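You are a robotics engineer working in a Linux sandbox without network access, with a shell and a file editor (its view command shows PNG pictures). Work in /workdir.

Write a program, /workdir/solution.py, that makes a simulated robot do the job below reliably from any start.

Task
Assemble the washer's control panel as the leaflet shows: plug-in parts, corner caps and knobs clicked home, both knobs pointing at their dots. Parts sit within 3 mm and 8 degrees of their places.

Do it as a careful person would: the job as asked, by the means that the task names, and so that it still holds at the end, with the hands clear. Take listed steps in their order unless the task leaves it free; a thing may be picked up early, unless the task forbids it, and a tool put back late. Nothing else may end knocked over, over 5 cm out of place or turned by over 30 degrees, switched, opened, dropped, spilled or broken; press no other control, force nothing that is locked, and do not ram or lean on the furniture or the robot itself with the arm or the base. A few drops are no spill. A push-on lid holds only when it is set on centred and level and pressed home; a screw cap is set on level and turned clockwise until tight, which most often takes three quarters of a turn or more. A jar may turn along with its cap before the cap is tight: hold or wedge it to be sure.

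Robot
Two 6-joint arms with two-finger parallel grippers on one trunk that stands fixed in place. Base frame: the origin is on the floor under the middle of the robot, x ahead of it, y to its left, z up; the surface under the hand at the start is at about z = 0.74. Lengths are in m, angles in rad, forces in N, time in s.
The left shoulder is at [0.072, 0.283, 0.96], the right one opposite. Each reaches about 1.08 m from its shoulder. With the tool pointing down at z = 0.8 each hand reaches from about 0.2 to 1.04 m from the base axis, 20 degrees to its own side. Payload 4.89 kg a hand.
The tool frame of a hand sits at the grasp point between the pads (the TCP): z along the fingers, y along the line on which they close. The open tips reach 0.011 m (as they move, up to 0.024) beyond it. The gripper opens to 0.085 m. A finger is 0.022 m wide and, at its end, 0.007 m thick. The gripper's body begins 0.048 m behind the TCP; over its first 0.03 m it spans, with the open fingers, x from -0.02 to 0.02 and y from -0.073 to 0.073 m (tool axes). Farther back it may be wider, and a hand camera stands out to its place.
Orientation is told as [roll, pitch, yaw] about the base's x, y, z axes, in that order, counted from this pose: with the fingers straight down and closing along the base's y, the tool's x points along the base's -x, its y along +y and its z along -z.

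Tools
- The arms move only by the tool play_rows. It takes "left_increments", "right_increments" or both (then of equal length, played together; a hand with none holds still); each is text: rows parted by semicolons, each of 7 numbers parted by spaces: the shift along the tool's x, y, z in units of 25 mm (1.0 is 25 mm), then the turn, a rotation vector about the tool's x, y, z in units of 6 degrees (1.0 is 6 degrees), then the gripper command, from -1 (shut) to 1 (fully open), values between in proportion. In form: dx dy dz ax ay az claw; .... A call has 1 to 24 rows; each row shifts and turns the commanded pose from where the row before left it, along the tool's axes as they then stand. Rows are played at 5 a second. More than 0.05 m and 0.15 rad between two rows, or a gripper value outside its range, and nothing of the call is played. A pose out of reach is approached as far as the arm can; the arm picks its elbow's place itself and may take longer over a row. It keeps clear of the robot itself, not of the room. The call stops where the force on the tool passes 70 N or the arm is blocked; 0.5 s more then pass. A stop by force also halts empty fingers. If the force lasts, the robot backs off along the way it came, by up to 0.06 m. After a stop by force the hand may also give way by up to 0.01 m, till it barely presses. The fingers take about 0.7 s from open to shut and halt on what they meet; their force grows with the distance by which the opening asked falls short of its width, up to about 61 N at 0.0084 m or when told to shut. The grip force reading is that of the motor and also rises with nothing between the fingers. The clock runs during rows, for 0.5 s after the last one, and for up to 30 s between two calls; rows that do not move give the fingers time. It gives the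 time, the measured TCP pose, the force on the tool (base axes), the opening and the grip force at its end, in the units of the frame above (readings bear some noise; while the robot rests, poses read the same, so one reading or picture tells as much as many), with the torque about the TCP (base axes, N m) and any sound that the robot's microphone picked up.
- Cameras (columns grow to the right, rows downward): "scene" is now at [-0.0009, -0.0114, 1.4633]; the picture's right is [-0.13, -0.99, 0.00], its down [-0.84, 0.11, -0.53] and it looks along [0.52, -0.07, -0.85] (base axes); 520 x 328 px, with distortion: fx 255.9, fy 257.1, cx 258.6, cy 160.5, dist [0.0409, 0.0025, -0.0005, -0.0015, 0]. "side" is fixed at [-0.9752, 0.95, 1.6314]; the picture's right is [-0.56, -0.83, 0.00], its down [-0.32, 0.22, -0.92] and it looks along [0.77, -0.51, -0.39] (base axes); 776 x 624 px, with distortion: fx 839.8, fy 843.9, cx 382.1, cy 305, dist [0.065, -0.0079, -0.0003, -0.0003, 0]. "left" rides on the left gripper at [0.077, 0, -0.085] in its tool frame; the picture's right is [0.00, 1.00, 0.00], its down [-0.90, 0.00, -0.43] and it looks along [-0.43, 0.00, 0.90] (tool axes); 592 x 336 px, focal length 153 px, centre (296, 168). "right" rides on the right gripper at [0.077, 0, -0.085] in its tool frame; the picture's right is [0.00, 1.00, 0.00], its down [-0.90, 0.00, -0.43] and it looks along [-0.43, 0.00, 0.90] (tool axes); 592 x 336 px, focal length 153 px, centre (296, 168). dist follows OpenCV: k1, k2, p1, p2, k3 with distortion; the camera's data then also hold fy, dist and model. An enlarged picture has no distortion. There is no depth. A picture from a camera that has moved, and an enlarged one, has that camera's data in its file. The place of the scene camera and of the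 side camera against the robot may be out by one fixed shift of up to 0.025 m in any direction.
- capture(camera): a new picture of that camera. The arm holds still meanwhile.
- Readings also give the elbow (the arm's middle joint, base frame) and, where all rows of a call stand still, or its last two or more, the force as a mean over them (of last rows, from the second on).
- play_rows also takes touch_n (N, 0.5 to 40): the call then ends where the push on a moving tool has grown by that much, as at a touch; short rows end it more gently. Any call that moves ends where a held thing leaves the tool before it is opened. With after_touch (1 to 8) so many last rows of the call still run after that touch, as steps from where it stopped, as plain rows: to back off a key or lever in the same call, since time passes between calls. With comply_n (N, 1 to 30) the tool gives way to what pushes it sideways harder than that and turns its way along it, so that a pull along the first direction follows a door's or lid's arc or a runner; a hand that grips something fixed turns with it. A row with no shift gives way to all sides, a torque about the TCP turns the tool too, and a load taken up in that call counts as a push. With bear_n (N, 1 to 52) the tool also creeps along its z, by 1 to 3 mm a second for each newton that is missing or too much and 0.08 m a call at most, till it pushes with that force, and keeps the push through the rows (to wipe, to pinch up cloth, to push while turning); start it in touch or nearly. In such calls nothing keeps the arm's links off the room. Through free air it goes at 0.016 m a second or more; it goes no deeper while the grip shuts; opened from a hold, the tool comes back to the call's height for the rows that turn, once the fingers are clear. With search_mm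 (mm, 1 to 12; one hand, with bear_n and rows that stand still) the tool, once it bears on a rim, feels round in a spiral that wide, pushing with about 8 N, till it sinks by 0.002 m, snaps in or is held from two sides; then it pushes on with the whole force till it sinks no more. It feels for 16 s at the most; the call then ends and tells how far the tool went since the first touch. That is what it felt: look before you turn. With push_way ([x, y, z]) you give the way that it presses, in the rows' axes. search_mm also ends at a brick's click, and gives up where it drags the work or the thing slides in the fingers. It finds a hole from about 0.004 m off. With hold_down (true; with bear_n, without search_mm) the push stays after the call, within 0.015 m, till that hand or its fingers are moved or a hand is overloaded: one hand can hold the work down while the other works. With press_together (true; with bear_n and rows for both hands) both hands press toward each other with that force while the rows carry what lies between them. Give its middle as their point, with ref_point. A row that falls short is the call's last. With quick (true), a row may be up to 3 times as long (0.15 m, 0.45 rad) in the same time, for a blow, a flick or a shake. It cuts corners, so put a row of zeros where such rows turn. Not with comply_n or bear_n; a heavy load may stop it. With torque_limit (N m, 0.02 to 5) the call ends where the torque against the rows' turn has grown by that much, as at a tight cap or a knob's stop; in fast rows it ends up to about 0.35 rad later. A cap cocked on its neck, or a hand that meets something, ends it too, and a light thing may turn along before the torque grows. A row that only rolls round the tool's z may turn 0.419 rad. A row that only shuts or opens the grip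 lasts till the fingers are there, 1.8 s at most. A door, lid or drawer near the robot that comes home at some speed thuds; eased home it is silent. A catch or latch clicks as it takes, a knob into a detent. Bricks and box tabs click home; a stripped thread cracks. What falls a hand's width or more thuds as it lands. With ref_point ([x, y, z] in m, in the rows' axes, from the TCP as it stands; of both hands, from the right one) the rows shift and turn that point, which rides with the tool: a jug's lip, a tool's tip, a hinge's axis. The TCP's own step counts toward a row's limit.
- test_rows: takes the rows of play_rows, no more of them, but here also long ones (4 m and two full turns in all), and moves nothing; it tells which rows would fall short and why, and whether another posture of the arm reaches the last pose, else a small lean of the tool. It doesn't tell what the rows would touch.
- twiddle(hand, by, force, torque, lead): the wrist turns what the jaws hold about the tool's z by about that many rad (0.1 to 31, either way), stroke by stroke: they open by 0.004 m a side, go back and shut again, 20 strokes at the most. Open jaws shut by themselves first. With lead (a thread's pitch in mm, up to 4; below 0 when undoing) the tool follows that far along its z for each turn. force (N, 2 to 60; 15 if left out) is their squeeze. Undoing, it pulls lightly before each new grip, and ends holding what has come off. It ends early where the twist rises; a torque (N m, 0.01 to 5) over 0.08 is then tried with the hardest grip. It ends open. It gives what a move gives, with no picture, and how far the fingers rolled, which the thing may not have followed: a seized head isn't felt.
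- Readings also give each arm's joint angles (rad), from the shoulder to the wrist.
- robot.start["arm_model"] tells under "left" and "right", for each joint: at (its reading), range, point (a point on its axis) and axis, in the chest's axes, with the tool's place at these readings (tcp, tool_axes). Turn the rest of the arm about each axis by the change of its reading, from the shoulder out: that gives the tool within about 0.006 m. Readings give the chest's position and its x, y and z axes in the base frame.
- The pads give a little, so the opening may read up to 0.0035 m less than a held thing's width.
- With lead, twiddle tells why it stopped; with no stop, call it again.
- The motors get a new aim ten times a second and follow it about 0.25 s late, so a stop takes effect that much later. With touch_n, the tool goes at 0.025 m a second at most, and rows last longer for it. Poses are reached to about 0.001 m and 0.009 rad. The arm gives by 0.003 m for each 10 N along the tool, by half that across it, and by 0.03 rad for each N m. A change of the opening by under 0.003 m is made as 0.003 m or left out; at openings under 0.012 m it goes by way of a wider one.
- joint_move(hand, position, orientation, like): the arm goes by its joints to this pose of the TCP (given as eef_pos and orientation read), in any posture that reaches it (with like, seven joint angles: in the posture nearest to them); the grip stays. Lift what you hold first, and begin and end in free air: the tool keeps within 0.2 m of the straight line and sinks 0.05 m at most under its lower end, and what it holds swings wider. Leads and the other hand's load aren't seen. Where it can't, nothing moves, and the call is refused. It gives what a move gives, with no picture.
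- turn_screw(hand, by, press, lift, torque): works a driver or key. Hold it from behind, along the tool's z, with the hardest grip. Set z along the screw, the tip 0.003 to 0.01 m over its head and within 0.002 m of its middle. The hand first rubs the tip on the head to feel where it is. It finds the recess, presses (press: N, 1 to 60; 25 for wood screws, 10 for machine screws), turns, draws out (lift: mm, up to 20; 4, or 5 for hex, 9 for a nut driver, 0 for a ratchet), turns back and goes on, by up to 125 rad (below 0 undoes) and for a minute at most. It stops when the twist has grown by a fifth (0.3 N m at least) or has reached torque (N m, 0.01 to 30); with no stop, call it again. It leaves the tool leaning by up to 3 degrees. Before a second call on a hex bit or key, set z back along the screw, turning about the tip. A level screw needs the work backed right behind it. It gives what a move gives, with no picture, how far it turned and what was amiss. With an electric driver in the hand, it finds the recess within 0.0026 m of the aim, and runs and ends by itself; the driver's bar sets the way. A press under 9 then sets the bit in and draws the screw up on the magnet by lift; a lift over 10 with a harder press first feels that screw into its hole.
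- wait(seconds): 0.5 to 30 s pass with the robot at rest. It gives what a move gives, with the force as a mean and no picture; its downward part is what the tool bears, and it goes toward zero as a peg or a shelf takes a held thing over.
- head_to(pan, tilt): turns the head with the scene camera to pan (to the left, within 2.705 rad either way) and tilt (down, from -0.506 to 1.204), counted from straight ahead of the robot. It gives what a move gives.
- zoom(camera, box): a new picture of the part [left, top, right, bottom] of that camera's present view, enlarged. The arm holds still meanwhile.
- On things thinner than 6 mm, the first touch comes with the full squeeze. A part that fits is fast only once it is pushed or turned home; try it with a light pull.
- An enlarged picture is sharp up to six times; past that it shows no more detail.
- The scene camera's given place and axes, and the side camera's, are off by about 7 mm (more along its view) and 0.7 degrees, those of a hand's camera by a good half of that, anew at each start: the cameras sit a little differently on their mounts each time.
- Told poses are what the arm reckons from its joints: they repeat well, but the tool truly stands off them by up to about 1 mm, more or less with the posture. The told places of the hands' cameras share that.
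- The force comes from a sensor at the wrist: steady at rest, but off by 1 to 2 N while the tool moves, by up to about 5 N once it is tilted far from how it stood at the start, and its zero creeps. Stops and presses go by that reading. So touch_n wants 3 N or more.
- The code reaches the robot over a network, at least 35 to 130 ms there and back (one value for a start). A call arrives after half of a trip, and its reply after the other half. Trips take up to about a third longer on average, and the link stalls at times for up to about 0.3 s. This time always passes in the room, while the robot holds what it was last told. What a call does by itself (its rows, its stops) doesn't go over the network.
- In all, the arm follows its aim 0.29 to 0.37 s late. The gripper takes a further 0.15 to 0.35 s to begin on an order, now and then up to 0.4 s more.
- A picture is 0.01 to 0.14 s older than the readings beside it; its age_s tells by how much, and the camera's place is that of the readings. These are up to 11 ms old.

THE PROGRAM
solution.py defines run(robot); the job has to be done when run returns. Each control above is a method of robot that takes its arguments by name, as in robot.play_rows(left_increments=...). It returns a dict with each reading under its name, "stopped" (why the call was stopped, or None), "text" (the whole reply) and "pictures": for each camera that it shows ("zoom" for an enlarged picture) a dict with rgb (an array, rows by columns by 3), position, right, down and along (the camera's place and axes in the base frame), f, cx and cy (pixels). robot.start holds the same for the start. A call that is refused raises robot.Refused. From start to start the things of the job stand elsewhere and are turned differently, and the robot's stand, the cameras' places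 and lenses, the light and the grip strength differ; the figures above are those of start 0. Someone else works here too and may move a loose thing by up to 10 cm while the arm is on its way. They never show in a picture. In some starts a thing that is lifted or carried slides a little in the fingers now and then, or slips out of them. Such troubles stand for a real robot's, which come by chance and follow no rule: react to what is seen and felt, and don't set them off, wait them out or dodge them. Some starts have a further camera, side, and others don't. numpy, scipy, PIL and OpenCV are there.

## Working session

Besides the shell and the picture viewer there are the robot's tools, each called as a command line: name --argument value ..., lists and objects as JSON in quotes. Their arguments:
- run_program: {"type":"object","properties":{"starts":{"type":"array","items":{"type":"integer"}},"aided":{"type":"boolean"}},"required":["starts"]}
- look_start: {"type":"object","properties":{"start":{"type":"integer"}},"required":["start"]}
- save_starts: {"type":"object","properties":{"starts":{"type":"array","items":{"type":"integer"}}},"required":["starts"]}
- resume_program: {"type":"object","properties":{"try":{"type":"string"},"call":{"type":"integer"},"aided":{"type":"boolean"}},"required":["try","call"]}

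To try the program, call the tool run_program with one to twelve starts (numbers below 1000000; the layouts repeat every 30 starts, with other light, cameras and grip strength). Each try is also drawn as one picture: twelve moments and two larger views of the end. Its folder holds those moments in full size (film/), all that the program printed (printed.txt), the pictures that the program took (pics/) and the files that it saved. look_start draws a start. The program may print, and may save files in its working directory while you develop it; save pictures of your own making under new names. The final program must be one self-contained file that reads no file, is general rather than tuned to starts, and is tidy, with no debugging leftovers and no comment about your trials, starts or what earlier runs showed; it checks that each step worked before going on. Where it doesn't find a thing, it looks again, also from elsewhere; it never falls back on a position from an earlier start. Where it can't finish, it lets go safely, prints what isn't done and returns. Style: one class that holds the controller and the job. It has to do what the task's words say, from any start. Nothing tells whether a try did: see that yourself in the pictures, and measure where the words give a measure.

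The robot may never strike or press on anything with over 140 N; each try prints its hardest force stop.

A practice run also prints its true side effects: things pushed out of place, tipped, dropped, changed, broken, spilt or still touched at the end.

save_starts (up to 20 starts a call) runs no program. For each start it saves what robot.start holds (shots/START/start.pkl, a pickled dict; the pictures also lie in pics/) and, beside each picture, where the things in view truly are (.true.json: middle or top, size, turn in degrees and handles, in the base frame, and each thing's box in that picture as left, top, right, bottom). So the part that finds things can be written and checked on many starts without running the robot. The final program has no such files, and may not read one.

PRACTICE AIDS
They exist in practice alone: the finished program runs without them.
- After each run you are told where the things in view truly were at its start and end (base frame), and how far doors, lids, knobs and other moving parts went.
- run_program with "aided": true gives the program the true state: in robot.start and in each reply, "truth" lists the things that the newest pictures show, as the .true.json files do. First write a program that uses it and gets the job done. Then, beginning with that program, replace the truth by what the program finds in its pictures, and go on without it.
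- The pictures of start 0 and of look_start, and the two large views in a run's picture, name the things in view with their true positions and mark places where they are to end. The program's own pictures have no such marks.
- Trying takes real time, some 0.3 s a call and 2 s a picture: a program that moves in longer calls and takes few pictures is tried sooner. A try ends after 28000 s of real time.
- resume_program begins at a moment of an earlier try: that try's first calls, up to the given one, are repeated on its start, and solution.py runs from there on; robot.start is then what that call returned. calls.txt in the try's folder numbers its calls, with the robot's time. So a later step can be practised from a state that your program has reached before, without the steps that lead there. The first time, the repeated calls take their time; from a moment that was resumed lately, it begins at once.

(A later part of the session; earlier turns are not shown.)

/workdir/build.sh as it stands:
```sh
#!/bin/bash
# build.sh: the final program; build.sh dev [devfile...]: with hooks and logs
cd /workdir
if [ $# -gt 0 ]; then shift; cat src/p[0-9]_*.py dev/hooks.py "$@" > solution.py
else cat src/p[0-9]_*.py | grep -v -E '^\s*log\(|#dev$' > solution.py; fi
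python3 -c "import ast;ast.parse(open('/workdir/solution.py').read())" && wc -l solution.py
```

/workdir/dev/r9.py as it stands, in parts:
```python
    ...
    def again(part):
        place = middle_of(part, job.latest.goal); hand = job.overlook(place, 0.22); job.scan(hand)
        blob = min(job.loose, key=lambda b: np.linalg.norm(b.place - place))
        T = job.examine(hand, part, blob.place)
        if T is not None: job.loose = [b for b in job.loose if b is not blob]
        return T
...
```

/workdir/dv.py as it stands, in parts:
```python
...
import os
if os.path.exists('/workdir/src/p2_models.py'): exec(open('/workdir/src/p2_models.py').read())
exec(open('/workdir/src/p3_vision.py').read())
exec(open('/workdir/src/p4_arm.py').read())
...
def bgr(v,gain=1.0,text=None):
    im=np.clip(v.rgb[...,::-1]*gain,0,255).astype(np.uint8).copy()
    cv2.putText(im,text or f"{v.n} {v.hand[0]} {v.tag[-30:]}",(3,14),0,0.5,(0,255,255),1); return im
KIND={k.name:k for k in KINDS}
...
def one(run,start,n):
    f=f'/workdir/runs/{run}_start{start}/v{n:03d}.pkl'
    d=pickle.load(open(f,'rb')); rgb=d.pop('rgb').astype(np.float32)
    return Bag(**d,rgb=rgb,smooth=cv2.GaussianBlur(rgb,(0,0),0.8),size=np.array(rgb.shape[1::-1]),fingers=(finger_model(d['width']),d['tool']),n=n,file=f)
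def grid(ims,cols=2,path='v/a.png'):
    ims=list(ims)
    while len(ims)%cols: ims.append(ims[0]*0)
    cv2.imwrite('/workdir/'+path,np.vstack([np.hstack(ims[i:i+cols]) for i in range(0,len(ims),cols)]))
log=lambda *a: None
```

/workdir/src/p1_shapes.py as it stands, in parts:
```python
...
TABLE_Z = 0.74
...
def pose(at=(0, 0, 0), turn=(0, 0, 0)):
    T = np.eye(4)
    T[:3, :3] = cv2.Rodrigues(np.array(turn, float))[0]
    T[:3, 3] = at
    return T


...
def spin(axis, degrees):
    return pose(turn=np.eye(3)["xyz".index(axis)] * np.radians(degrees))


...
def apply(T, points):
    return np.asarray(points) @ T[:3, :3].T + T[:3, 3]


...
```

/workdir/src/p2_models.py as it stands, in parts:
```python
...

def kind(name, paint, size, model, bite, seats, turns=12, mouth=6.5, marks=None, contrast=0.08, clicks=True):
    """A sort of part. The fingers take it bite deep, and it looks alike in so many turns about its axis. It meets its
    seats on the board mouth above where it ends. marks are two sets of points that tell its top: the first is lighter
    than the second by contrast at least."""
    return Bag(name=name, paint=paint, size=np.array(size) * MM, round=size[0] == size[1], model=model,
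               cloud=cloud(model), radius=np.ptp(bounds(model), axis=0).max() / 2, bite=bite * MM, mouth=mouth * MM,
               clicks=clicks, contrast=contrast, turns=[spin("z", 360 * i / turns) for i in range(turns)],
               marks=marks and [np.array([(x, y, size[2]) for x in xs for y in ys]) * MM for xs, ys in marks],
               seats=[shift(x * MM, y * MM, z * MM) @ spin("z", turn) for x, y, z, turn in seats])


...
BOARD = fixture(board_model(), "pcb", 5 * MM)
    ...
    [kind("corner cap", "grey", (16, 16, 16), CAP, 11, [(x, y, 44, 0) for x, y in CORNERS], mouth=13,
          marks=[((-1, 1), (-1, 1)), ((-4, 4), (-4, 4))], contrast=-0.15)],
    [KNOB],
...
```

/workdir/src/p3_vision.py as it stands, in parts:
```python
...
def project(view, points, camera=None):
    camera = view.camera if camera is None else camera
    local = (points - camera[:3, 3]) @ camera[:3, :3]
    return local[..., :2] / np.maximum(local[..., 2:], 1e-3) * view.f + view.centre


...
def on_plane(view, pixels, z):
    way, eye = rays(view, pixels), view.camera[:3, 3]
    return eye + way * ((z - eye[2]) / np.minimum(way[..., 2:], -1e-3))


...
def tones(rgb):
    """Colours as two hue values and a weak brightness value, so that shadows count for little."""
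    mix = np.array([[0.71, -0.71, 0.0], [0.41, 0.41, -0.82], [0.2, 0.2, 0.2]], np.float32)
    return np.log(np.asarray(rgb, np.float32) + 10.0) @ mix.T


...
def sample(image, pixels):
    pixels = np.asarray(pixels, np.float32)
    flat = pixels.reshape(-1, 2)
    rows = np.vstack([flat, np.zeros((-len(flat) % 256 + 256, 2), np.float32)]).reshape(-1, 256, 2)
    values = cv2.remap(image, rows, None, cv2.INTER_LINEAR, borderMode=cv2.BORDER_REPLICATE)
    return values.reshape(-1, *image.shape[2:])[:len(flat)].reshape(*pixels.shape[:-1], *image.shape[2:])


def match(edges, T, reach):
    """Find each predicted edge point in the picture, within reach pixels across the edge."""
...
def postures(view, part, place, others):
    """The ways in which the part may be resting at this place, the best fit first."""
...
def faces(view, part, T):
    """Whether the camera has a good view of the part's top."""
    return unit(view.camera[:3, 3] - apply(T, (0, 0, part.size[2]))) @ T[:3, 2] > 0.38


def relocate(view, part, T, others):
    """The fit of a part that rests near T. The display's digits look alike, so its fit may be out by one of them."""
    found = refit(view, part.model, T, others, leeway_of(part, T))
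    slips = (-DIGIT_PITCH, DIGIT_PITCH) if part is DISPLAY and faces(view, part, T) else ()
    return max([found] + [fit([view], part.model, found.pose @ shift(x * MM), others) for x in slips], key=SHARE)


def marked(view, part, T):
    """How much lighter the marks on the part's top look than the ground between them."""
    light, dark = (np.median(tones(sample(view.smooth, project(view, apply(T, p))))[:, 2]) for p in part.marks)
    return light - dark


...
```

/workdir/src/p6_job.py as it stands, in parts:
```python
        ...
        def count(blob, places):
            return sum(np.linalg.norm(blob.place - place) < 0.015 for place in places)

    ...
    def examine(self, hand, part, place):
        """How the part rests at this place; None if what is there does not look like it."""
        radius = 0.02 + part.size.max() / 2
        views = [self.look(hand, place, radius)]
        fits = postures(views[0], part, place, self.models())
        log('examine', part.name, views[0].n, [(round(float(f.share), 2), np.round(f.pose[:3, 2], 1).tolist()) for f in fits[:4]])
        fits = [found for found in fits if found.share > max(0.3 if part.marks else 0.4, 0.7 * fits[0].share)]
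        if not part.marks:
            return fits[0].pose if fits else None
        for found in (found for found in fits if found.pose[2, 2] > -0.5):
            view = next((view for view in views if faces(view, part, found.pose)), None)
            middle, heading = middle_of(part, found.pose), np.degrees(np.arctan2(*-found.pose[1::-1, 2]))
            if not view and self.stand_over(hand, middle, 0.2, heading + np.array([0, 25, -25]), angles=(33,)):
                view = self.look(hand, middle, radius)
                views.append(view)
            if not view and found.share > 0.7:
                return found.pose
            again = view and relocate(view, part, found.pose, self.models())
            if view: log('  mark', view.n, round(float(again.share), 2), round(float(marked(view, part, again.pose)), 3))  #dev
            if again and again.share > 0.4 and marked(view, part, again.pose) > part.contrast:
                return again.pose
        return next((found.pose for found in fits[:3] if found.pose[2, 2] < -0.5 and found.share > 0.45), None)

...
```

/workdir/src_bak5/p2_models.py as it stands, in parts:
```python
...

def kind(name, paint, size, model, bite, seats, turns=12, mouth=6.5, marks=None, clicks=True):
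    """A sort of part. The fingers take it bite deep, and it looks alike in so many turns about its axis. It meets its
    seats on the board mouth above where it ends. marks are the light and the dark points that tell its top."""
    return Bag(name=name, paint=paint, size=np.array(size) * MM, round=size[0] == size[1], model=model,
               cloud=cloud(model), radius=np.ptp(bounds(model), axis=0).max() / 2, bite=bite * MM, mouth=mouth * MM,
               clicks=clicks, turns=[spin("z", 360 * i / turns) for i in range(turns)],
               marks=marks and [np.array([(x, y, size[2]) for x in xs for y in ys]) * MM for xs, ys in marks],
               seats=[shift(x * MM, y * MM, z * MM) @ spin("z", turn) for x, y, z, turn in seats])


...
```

run_program --starts '[94,98,102]'

```text
start 94: the program ran to its end; ended at 553 s after 289 calls; force stops 0; side effects: none; picture: runs/030_start94/film.png
truly, at the start (base frame, m): control board middle [0.456, -0.079, 0.768], turned -94.0 degrees; power button middle [0.431, -0.355, 0.756], turned 175.0 degrees; programme button middle [0.689, -0.326, 0.756], turned -103.0 degrees; programme button middle [0.642, -0.303, 0.756], turned -19.0 degrees; programme button middle [0.498, -0.27, 0.756], turned -59.0 degrees; programme button middle [0.296, -0.331, 0.756], turned -177.0 degrees; start button middle [0.432, -0.442, 0.756], turned -49.0 degrees; panel fascia middle [0.289, -0.135, 0.75], turned -82.0 degrees; motor relay middle [0.519, 0.187, 0.748], turned -48.0 degrees; pump relay middle [0.578, 0.092, 0.748], turned 120.0 degrees; valve relay middle [0.519, 0.105, 0.748], turned 23.0 degrees; fuse carrier middle [0.603, -0.012, 0.745], turned -82.0 degrees; display module middle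 [0.665, 0.286, 0.752], turned 23.0 degrees; round buzzer middle [0.266, 0.281, 0.749], turned 134.0 degrees; corner cap middle [0.363, 0.054, 0.748], turned 120.0 degrees; corner cap middle [0.371, 0.184, 0.748], turned 71.0 degrees
truly, at the end (base frame, m): control board middle [0.456, -0.079, 0.768], turned -94.0 degrees; power button middle [0.431, -0.355, 0.756], turned 175.0 degrees; programme button middle [0.689, -0.326, 0.756], turned -103.0 degrees; programme button middle [0.642, -0.303, 0.756], turned -19.0 degrees; programme button middle [0.498, -0.27, 0.756], turned -59.0 degrees; programme button middle [0.296, -0.331, 0.756], turned -177.0 degrees; start button middle [0.432, -0.442, 0.756], turned -49.0 degrees; panel fascia middle [0.289, -0.135, 0.75], turned -82.0 degrees; motor relay middle [0.519, 0.187, 0.748], turned -48.0 degrees; pump relay middle [0.578, 0.092, 0.748], turned 120.0 degrees; valve relay middle [0.519, 0.105, 0.748], turned 23.0 degrees; fuse carrier middle [0.603, -0.012, 0.745], turned -82.0 degrees; display module middle [0.665, 0.286, 0.752], turned 23.0 degrees; round buzzer middle [0.583, -0.106, 0.749], turned 78.0 degrees; corner cap middle [0.364, 0.054, 0.748], turned 121.0 degrees; corner cap middle [0.382, 0.151, 0.748], turned 93.0 degrees
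   TROUBLE corner cap it slipped out of the fingers
corner cap [('t', None, (1, 76)), ('t', True, (0, 2)), ('t', True, (-1, 0)), ('t', True, (0, 4)), ('t', True, (-1, 1)), ('t', True, (0, 2)), ('t', True, (-1, 0)), ('t', True, (0, 6))]
buzzer [('t', True, (0, 5)), ('t', True, (-1, 1)), ('t', True, (0, 1)), ('t', True, (1, 2))]
knob [('t', True, None)]
   TROUBLE red button it is no longer where it was
   TROUBLE red button it is no longer where it was
   TROUBLE red button it is no longer where it was
   TROUBLE red button it is no longer where it was
   TROUBLE red button it is no longer where it was
red button [('t', None, (1, 20)), ('t', None, (1, 20)), ('t', None, (1, 20)), ('t', None, (1, 20)), ('t', None, (1, 20))]

start 98: the program ran to its end; ended at 521 s after 274 calls; force stops 0; side effects: none; picture: runs/030_start98/film.png
truly, at the start (base frame, m): control board middle [0.542, -0.112, 0.768], turned -87.0 degrees; power button middle [0.376, -0.383, 0.756], turned -169.0 degrees; programme button middle [0.653, -0.228, 0.756], turned -110.0 degrees; programme button middle [0.566, -0.479, 0.756], turned 177.0 degrees; programme button middle [0.641, -0.181, 0.756], turned 81.0 degrees; programme button middle [0.612, -0.3, 0.756], turned -44.0 degrees; start button middle [0.63, -0.467, 0.756], turned 15.0 degrees; panel fascia middle [0.377, -0.118, 0.75], turned 97.0 degrees; motor relay middle [0.616, 0.117, 0.748], turned -35.0 degrees; pump relay middle [0.625, 0.17, 0.748], turned 34.0 degrees; valve relay middle [0.395, 0.154, 0.748], turned 149.0 degrees; fuse carrier middle [0.653, -0.065, 0.745], turned -42.0 degrees; display module middle [0.426, 0.217, 0.752], turned -78.0 degrees; round buzzer middle [0.655, -0.131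, 0.749], turned -12.0 degrees; corner cap middle [0.439, 0.102, 0.748], turned 43.0 degrees; corner cap middle [0.552, 0.129, 0.748], turned -158.0 degrees
truly, at the end (base frame, m): control board middle [0.542, -0.112, 0.768], turned -87.0 degrees; power button middle [0.376, -0.383, 0.756], turned -169.0 degrees; programme button middle [0.653, -0.228, 0.756], turned -110.0 degrees; programme button middle [0.566, -0.479, 0.756], turned 177.0 degrees; programme button middle [0.641, -0.181, 0.756], turned 81.0 degrees; programme button middle [0.612, -0.3, 0.756], turned -44.0 degrees; start button middle [0.63, -0.467, 0.756], turned 15.0 degrees; panel fascia middle [0.377, -0.118, 0.75], turned 97.0 degrees; motor relay middle [0.616, 0.117, 0.748], turned -35.0 degrees; pump relay middle [0.625, 0.17, 0.748], turned 34.0 degrees; valve relay middle [0.395, 0.154, 0.748], turned 149.0 degrees; fuse carrier middle [0.653, -0.065, 0.745], turned -42.0 degrees; display module middle [0.426, 0.217, 0.752], turned -78.0 degrees; round buzzer middle [0.495, -0.437, 0.749], turned 138.0 degrees; corner cap middle [0.439, 0.102, 0.748], turned 43.0 degrees; corner cap middle [0.552, 0.129, 0.748], turned -158.0 degrees
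corner cap [('t', True, (0, 2)), ('t', True, (1, 1)), ('t', True, (0, 2)), ('t', True, (1, 2)), ('t', True, (0, 1)), ('t', True, (1, 2))]
buzzer [('t', True, (0, 2)), ('t', True, (-1, 1)), ('t', True, (0, 1)), ('t', True, (1, 2))]
knob [('t', True, None)]
   TROUBLE red button it is no longer where it was
   TROUBLE red button it is no longer where it was
   TROUBLE red button it is no longer where it was
   TROUBLE red button it is no longer where it was
   TROUBLE red button it is no longer where it was
red button [('t', None, (1, 64)), ('t', None, (1, 63)), ('t', None, (1, 63)), ('t', None, (1, 63)), ('t', None, (1, 63))]

start 102: the program ran to its end; ended at 638 s after 343 calls; force stops 0; side effects: none; picture: runs/030_start102/film.png
truly, at the start (base frame, m): control board middle [0.547, -0.064, 0.768], turned -95.0 degrees; power button middle [0.413, -0.272, 0.756], turned 15.0 degrees; programme button middle [0.607, -0.357, 0.756], turned 15.0 degrees; programme button middle [0.665, -0.313, 0.756], turned -140.0 degrees; programme button middle [0.361, -0.267, 0.756], turned -91.0 degrees; programme button middle [0.406, -0.229, 0.756], turned 23.0 degrees; start button middle [0.41, -0.449, 0.756], turned 47.0 degrees; panel fascia middle [0.4, -0.025, 0.75], turned -85.0 degrees; motor relay middle [0.524, 0.231, 0.748], turned -32.0 degrees; pump relay middle [0.396, 0.177, 0.748], turned 92.0 degrees; valve relay middle [0.558, 0.177, 0.748], turned 18.0 degrees; fuse carrier middle [0.5, 0.159, 0.745], turned 168.0 degrees; display module middle [0.688, 0.089, 0.752], turned -93.0 degrees; round buzzer middle [0.643, -0.035, 0.749], turned 141.0 degrees; corner cap middle [0.443, 0.168, 0.748], turned 71.0 degrees; corner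 cap middle [0.42, 0.231, 0.748], turned -83.0 degrees
truly, at the end (base frame, m): control board middle [0.547, -0.064, 0.768], turned -95.0 degrees; power button middle [0.413, -0.272, 0.756], turned 15.0 degrees; programme button middle [0.607, -0.357, 0.756], turned 15.0 degrees; programme button middle [0.665, -0.313, 0.756], turned -140.0 degrees; programme button middle [0.361, -0.267, 0.756], turned -91.0 degrees; programme button middle [0.406, -0.229, 0.756], turned 23.0 degrees; start button middle [0.41, -0.449, 0.756], turned 47.0 degrees; panel fascia middle [0.4, -0.025, 0.75], turned -85.0 degrees; motor relay middle [0.524, 0.231, 0.748], turned -32.0 degrees; pump relay middle [0.396, 0.177, 0.748], turned 92.0 degrees; valve relay middle [0.558, 0.177, 0.748], turned 18.0 degrees; fuse carrier middle [0.5, 0.159, 0.745], turned 168.0 degrees; display module middle [0.688, 0.089, 0.752], turned -93.0 degrees; round buzzer middle [0.64, -0.153, 0.749], turned -119.0 degrees; corner cap middle [0.496, -0.321, 0.748], turned 89.0 degrees; corner cap middle [0.42, 0.231, 0.748], turned -83.0 degrees
corner cap [('t', True, (0, 4)), ('t', True, (1, 1)), ('t', True, (0, 1)), ('t', True, (-1, 1)), ('t', True, (0, 2)), ('t', True, (-1, 2)), ('t', True, (0, 4)), ('t', True, (-1, 1)), ('t', True, (0, 4))]
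buzzer [('t', True, (0, 2)), ('p', True, (0, 1)), ('t', True, (-1, 2)), ('t', True, (0, 0)), ('p', True, (0, 3)), ('t', True, (1, 1))]
knob [('t', True, None)]
   TROUBLE red button it is no longer where it was
   TROUBLE red button it is no longer where it was
   TROUBLE red button it is no longer where it was
   TROUBLE red button it is no longer where it was
   TROUBLE red button it is no longer where it was
red button [('t', None, (1, 40)), ('t', None, (1, 40)), ('t', None, (1, 40)), ('t', None, (1, 40)), ('t', None, (1, 40))]
```

```bash
cd /workdir && for s in 98 102; do grep -E "examine (corner|knob)| mark |PLAN (corner|knob)" runs/030_start$s/log.txt | cut -c1-190 | sed 's/  */ /g' | grep -v -E "^$" | head -40 | tail -36 | grep -A3 -E "examine (corner cap [0-9]+ \[\([0-9.]+, \[[-0-9.]+, [-0-9.]+, -?0.0\]|knob)" | cut -c1-170; echo; done; grep -h mount runs/030*/log.txt
```

```text
 160.2 c84 examine corner cap 32 [(0.86, [-0.5, -0.9, -0.0]), (0.74, [0.5, 0.9, -0.0]), (0.43, [-0.9, 0.5, -0.0]), (0.3, [0.0, 0.0, 1.0])]
 163.7 c86 mark 33 0.78 0.079
 163.7 c86 PLAN corner cap tipping left [486. 69.2 748. ] [-87.5 23.8 -23.8] -> [490.1 76.1 745.4] [ 0. 0. 149.6] score 13.5 w 16.0 +9.0
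 190.4 c100 examine corner cap 36 [(0.93, [0.0, 0.0, 1.0]), (0.58, [0.0, -0.0, -1.0]), (0.38, [-0.1, -1.0, -0.0]), (0.37, [0.2, 1.0, -0.0])]
--
 219.1 c114 examine corner cap 39 [(0.8, [-0.6, -0.8, -0.0]), (0.76, [0.6, 0.8, -0.0]), (0.35, [-0.8, 0.6, -0.0]), (0.29, [0.0, 0.0, 1.0])]
 222.4 c116 mark 40 0.8 0.126
 222.4 c116 PLAN corner cap tipping left [486.9 66.8 748. ] [-86.9 26.9 -26.9] -> [631.4 53.4 745.4] [ 0. 0. 115.6] score 13.0 w 16.0 +9.0
 251.5 c131 examine corner cap 43 [(0.94, [0.0, 0.0, 1.0]), (0.62, [0.0, -0.0, -1.0]), (0.42, [0.2, 1.0, -0.0]), (0.39, [0.1, -1.0, -0.0])]
--
 274.0 c143 examine corner cap 46 [(0.67, [-0.9, 0.5, -0.0]), (0.48, [0.5, 0.9, -0.0]), (0.47, [0.9, -0.5, -0.0]), (0.43, [-0.5, -0.9, -0.0])]
 276.7 c145 mark 47 0.78 -0.03
 276.7 c145 PLAN corner cap tipping left [518.4 89. 748.1] [ 52.2 -91.2 -90.9] -> [631.5 53.1 747. ] [ 0. -0. -60.4] score 12.1 w 16.0 +9.0
 298.1 c157 examine corner cap 50 [(0.95, [0.0, 0.0, 1.0]), (0.65, [0.0, -0.0, -1.0]), (0.46, [0.2, 1.0, -0.0]), (0.41, [-0.2, -1.0, -0.0])]
--
 434.1 c225 examine knob 69 [(1.0, [0.0, 0.0, 1.0]), (0.97, [-0.0, -0.0, -1.0]), (0.97, [0.0, 0.0, -1.0]), (0.97, [0.0, -0.0, -1.0])]
 434.1 c225 mark 69 0.99 0.543
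 434.1 c225 PLAN knob tipping right [ 464.9 -349.3 758. ] [106.5 145.1 0. ] -> [ 462.9 -338.1 755.6] [-16.7 108.7 102.4] score 16.0 w 31.0 +9.0
 460.3 c238 examine knob 72 [(0.99, [-0.2, -1.0, -0.0]), (0.88, [0.2, 1.0, -0.0]), (0.2, [-0.0, 0.0, -1.0]), (0.15, [0.0, 0.0, 1.0])]
 465.7 c240 mark 73 0.8 0.005
 472.5 c243 mark 74 0.31 -0.004

 220.2 c114 examine corner cap 39 [(0.72, [-0.9, 0.5, -0.0]), (0.53, [0.9, -0.5, -0.0]), (0.47, [0.5, 0.9, -0.0]), (0.44, [-0.5, -0.9, -0.0])]
 222.9 c116 mark 40 0.83 -0.047
 222.9 c116 PLAN corner cap tipping right [ 472.4 -303.4 748. ] [-51.9 91. -91.2] -> [ 479.3 -307.5 745.4] [ 0. -0. -120.6] score 14.0 w 16.0 +9.0
 244.4 c128 examine corner cap 43 [(0.94, [0.0, 0.0, 1.0]), (0.85, [0.0, -0.0, -1.0]), (0.47, [0.1, 1.0, -0.0]), (0.43, [-0.2, -1.0, -0.0])]
--
 267.8 c140 examine corner cap 46 [(0.77, [-0.9, 0.5, -0.0]), (0.66, [0.9, -0.5, -0.0]), (0.54, [0.5, 0.9, -0.0]), (0.45, [-0.5, -0.9, -0.0])]
 270.6 c142 mark 47 0.74 0.043
 270.6 c142 PLAN corner cap tipping right [ 484.9 -309.7 748.1] [ 52.3 -91. -90.8] -> [ 478. -305.7 747. ] [ 0. -0. -150.2] score 13.1 w 16.0 +9.0
 295.2 c156 examine corner cap 50 [(0.94, [0.0, 0.0, 1.0]), (0.85, [0.0, -0.0, -1.0]), (0.39, [0.2, -1.0, -0.0]), (0.38, [-1.0, 0.1, -0.0])]
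--
 319.3 c169 examine corner cap 53 [(0.78, [-0.9, 0.5, -0.0]), (0.67, [0.9, -0.5, -0.0]), (0.56, [0.5, 0.9, -0.0]), (0.52, [-0.5, -0.9, -0.0])]
 322.1 c171 mark 54 0.76 0.036
 322.1 c171 PLAN corner cap tipping right [ 483.5 -307.8 748.1] [ 52. -91.3 -91.1] -> [ 496.6 -323.7 745.4] [ 0. 0. 59.3] score 13.4 w 16.0 +9.0
 351.6 c186 examine corner cap 57 [(0.92, [0.0, 0.0, 1.0]), (0.84, [0.0, -0.0, -1.0]), (0.38, [0.2, 1.0, -0.0]), (0.34, [0.2, -1.0, -0.0])]
--
 375.5 c199 examine corner cap 60 [(0.74, [-1.0, 0.0, -0.0]), (0.68, [1.0, -0.0, -0.0]), (0.59, [0.0, 1.0, -0.0]), (0.58, [-0.0, -1.0, -0.0])]
 377.9 c201 mark 61 0.74 0.055
 381.2 c204 mark 63 0.67 0.524
 410.5 c220 mark 67 0.65 0.563
--
 549.8 c296 examine knob 87 [(0.98, [0.0, 0.0, 1.0]), (0.97, [-0.0, -0.0, -1.0]), (0.97, [0.0, -0.0, -1.0]), (0.96, [0.0, 0.0, -1.0])]
 549.8 c296 mark 87 0.98 0.572
 549.8 c296 PLAN knob tipping right [ 413.1 -363.3 758. ] [167.6 65.6 0. ] -> [ 427. -356.7 755.6] [ 99.4 -15.1 78.6] score 16.3 w 31.0 +9.0
 574.5 c308 examine knob 90 [(0.91, [-0.7, 0.7, -0.0]), (0.57, [0.7, -0.7, -0.0]), (0.22, [-0.0, -0.0, -1.0]), (0.21, [0.0, -0.0, -1.0])]

  33.1 c19 right board [546.6 -63.7 740. ] [ -0.   -0.  -94.9] mount [-1.1 -1.  -2.2] [-0.3  0.3  0.2]
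  76.2 c38 left board [546.9 -63.6 740. ] [ -0.   -0.  -94.9] mount [ 1.2 -2.1 -2.1] [-0.4 -0.   0.4]
  32.8 c19 right board [455.7 -77.7 740. ] [ -0.   -0.  -94.2] mount [ 3.1 -1.7  7.1] [ 0.1 -0.1 -0.4]
  75.7 c37 left board [456.1 -79.1 740. ] [ -0.   -0.  -94.3] mount [ 0.5 -2.2  3.1] [-0.1 -0.3  0.1]
  34.1 c19 right board [ 541.  -113.4  740. ] [  0.    0.  -87.1] mount [ 1.4 -0.9  7.2] [ 0.3 -0.1  0.1]
  77.9 c39 left board [ 541.1 -113.6  740. ] [  0.    0.  -87.2] mount [-1.2  2.7 -2.5] [ 0.3  0.3 -0.1]
```

```bash
cd /workdir && cat > t20.py <<'E'
from dv import *
ims=[]
for s,n in ((98,32),(98,33),(98,40),(98,47),(102,39),(102,40),(102,47),(102,54),(102,61),(98,72),(98,73),(98,74)):
    v=one('030',s,n); im=bgr(v,1.4,f'{s} {n}'); ims.append(im[30:306,146:446].copy()); cv2.putText(ims[-1],f'{s} {n}',(3,14),0,0.5,(0,255,255),1)
grid(ims,4)
E
python3 t20.py
```

```text
(no output)
```

View /workdir/v/a.png

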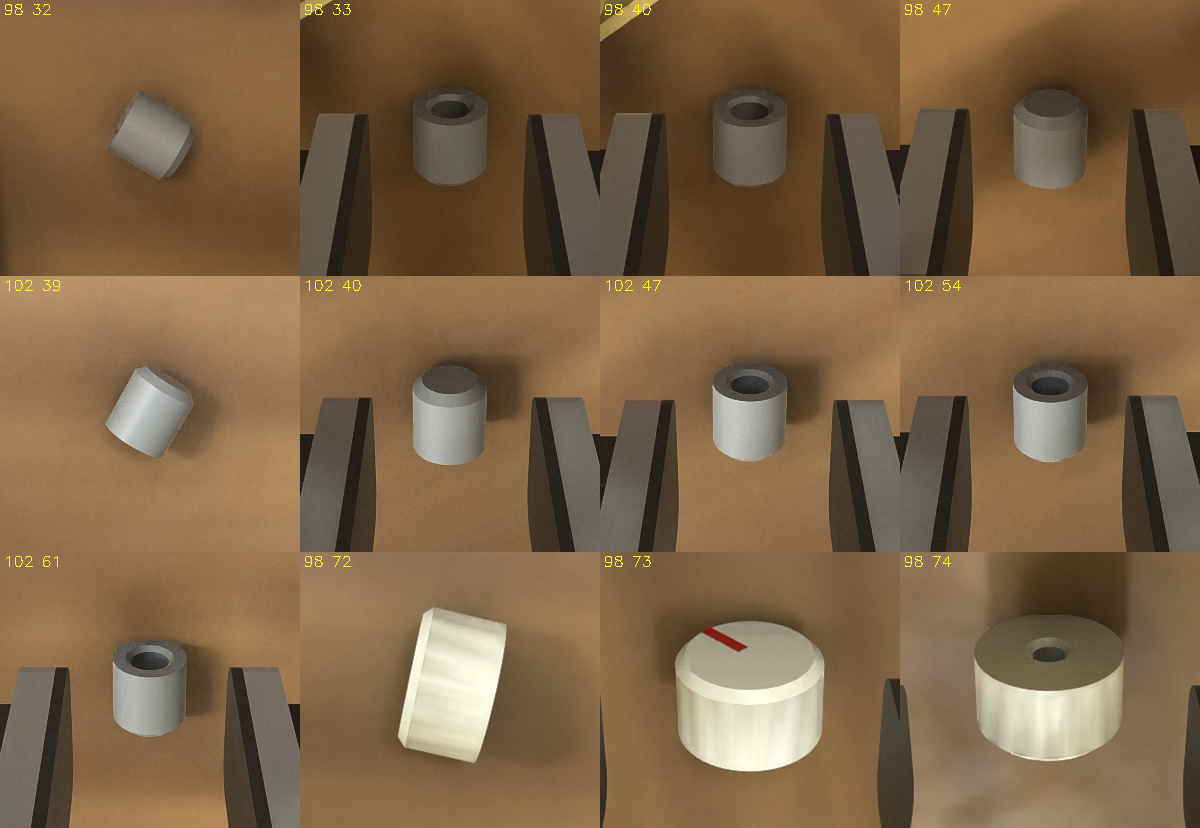

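```bash
cd /workdir && python3 - <<'E'
def sub(p, pairs):
    s=open(p).read()
    for a,b in pairs:
        assert s.count(a)==1,(p,a,s.count(a))
        s=s.replace(a,b)
    open(p,'w').write(s)
sub('src/p2_models.py',[
("marks=None, contrast=0.08, clicks","marks=None, clicks"),
('''marks are two sets of points that tell its top: the first is lighter
    than the second by contrast at least."""''','''marks are the light and the dark points that tell its top, or
    one set of points that look alike on a plain top."""'''),
("clicks=clicks, contrast=contrast, turns","clicks=clicks, turns"),
("marks=[((-1, 1), (-1, 1)), ((-4, 4), (-4, 4))], contrast=-0.15)],","marks=[((-3, -1, 1, 3), (-3, -1, 1, 3))])],")])
sub('src/p3_vision.py',[
('''    """How much lighter the marks on the part's top look than the ground between them."""
    light, dark = (np.median(tones(sample(view.smooth, project(view, apply(T, p))))[:, 2]) for p in part.marks)
    return light - dark
''','''    """How much the side that T takes for the part's top looks like it; above zero if it does."""
    light, *dark = (tones(sample(view.smooth, project(view, apply(T, points))))[:, 2] for points in part.marks)
    return np.median(light) - np.median(dark) - 0.08 if dark else 0.12 - np.ptp(light)


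def shows_top(view, part, T):
    """Whether the part's top is where T has it. A round part that lies on its side may have rolled to any angle."""
    rolls = range(0, 360, 10) if part.round and T[2, 2] < 0.5 else [0]
    return np.percentile([marked(view, part, T @ spin("z", angle)) for angle in rolls], 100) > 0
'''.replace('np.percentile([marked(view, part, T @ spin("z", angle)) for angle in rolls], 100) > 0','any(marked(view, part, T @ spin("z", angle)) > 0 for angle in rolls)'))])
sub('src/p6_job.py',[("marked(view, part, again.pose) > part.contrast:","shows_top(view, part, again.pose):")])
E
cat > t20.py <<'E'
from dv import *
import re
from multiprocessing import Pool
jobs=[]
for f in sorted(glob.glob('runs/0[23][90]_start*/log.txt')):
    if '/020' in f: continue
    run,start=re.match(r'runs/(\d+)_start(\d+)',f).groups()
    L=open(f).read().split('\n')
    for i,l in enumerate(L):
        m=re.search(r'examine (corner cap|knob|buzzer) (\d+) \[\((\S+),',l)
        if m and float(m.group(3))>0.6:
            ms=[]
            for x in L[i+1:i+4]:
                k=re.search(r' mark (\d+) ',x)
                if not k: break
                ms.append(int(k.group(1)))
            jobs.append((run,int(start),m.group(1),int(m.group(2)),sorted(set(ms))))
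def w(j):
    run,start,name,n,ms=j; part=KIND[name]
    V=[one(run,start,k) for k in [n]+[k for k in ms if k!=n]]; v=V[0]
    place=on_plane(v,v.size/2,TABLE_Z+0.012); others=[(BOARD.model,v.board)]
    fits=postures(v,part,place,others); out=[]
    for f in fits[:3]:
        u=next((u for u in V if faces(u,part,f.pose)),None)
        if u and f.pose[2,2]>-0.5 and f.share>0.7*fits[0].share:
            a=relocate(u,part,f.pose,others); rolls=range(0,360,10) if a.pose[2,2]<0.5 else [0]
            out.append((u.n,round(float(a.pose[2,2])),round(float(a.share),2),round(float(max(marked(u,part,a.pose@spin('z',r)) for r in rolls)),2)))
    return j,out
with Pool(4) as P: R=P.map(w,jobs)
up=[o[0][3] for j,o in R if j[2]=='corner cap' and o and o[0][1]==1]
print('upright-fit caps',np.sort(up))
for j,o in R:
    if any(x[1]==0 for x in o): print(j[:4],o)
E
python3 t20.py
```

```text
upright-fit caps [-0.92 -0.82 -0.82 -0.8  -0.75 -0.59 -0.57 -0.51  0.06  0.07  0.07  0.08
  0.08  0.08  0.08  0.08  0.09  0.09  0.09  0.09  0.09  0.09  0.09  0.09
  0.1   0.1   0.1   0.1   0.1   0.1   0.1   0.1   0.1   0.1   0.1   0.1
  0.1   0.1   0.1   0.1   0.1   0.1   0.1   0.1   0.1   0.11  0.11  0.11
  0.11  0.11  0.11  0.11  0.11  0.11  0.11  0.11  0.11  0.11]
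('029', 102, 'corner cap', 288) [(289, 0, 0.82, 0.07)]
('030', 102, 'corner cap', 32) [(33, 0, 0.75, -0.28)]
('030', 102, 'corner cap', 39) [(40, 0, 0.83, 0.08)]
('030', 102, 'corner cap', 46) [(47, 0, 0.74, -0.26)]
('030', 102, 'corner cap', 53) [(54, 0, 0.76, -0.22)]
('030', 102, 'corner cap', 60) [(61, 0, 0.74, -0.51)]
('030', 102, 'buzzer', 66) [(67, 0, 0.65, 0.5)]
('030', 102, 'buzzer', 77) [(78, 0, 0.8, 0.37)]
('030', 102, 'buzzer', 81) [(82, 0, 0.78, 0.37)]
('030', 102, 'knob', 90) [(91, 0, 0.8, 0.47)]
('030', 94, 'corner cap', 35) [(36, 0, 0.84, 0.09)]
('030', 94, 'corner cap', 42) [(43, 0, 0.78, -0.36)]
('030', 94, 'corner cap', 49) [(50, 0, 0.78, -0.38)]
('030', 94, 'corner cap', 56) [(57, 0, 0.76, -0.35)]
('030', 94, 'buzzer', 70) [(71, 0, 0.7, 0.46)]
('030', 94, 'knob', 79) [(80, 0, 0.79, 0.54)]
('030', 98, 'corner cap', 32) [(33, 0, 0.78, -0.31)]
('030', 98, 'corner cap', 39) [(40, 0, 0.8, -0.3)]
('030', 98, 'corner cap', 46) [(47, 0, 0.78, 0.08)]
('030', 98, 'buzzer', 55) [(56, 0, 0.59, -0.06), (57, 0, 0.69, 0.49)]
('030', 98, 'buzzer', 63) [(64, 0, 0.82, 0.43)]
('030', 98, 'knob', 72) [(73, 0, 0.8, 0.54), (74, 0, 0.31, -0.05)]
```

```bash
cd /workdir && sed -i 's/else 0.12 - np.ptp(light)/else 0.2 - np.ptp(light)/' src/p3_vision.py && ./build.sh && awk 'length>120' solution.py && python3 lint.py && ./build.sh dev dev/drops.py && cp -r src src_bak6
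```

```text
1719 solution.py
unused method __init__
unread fields []
1848 solution.py
```

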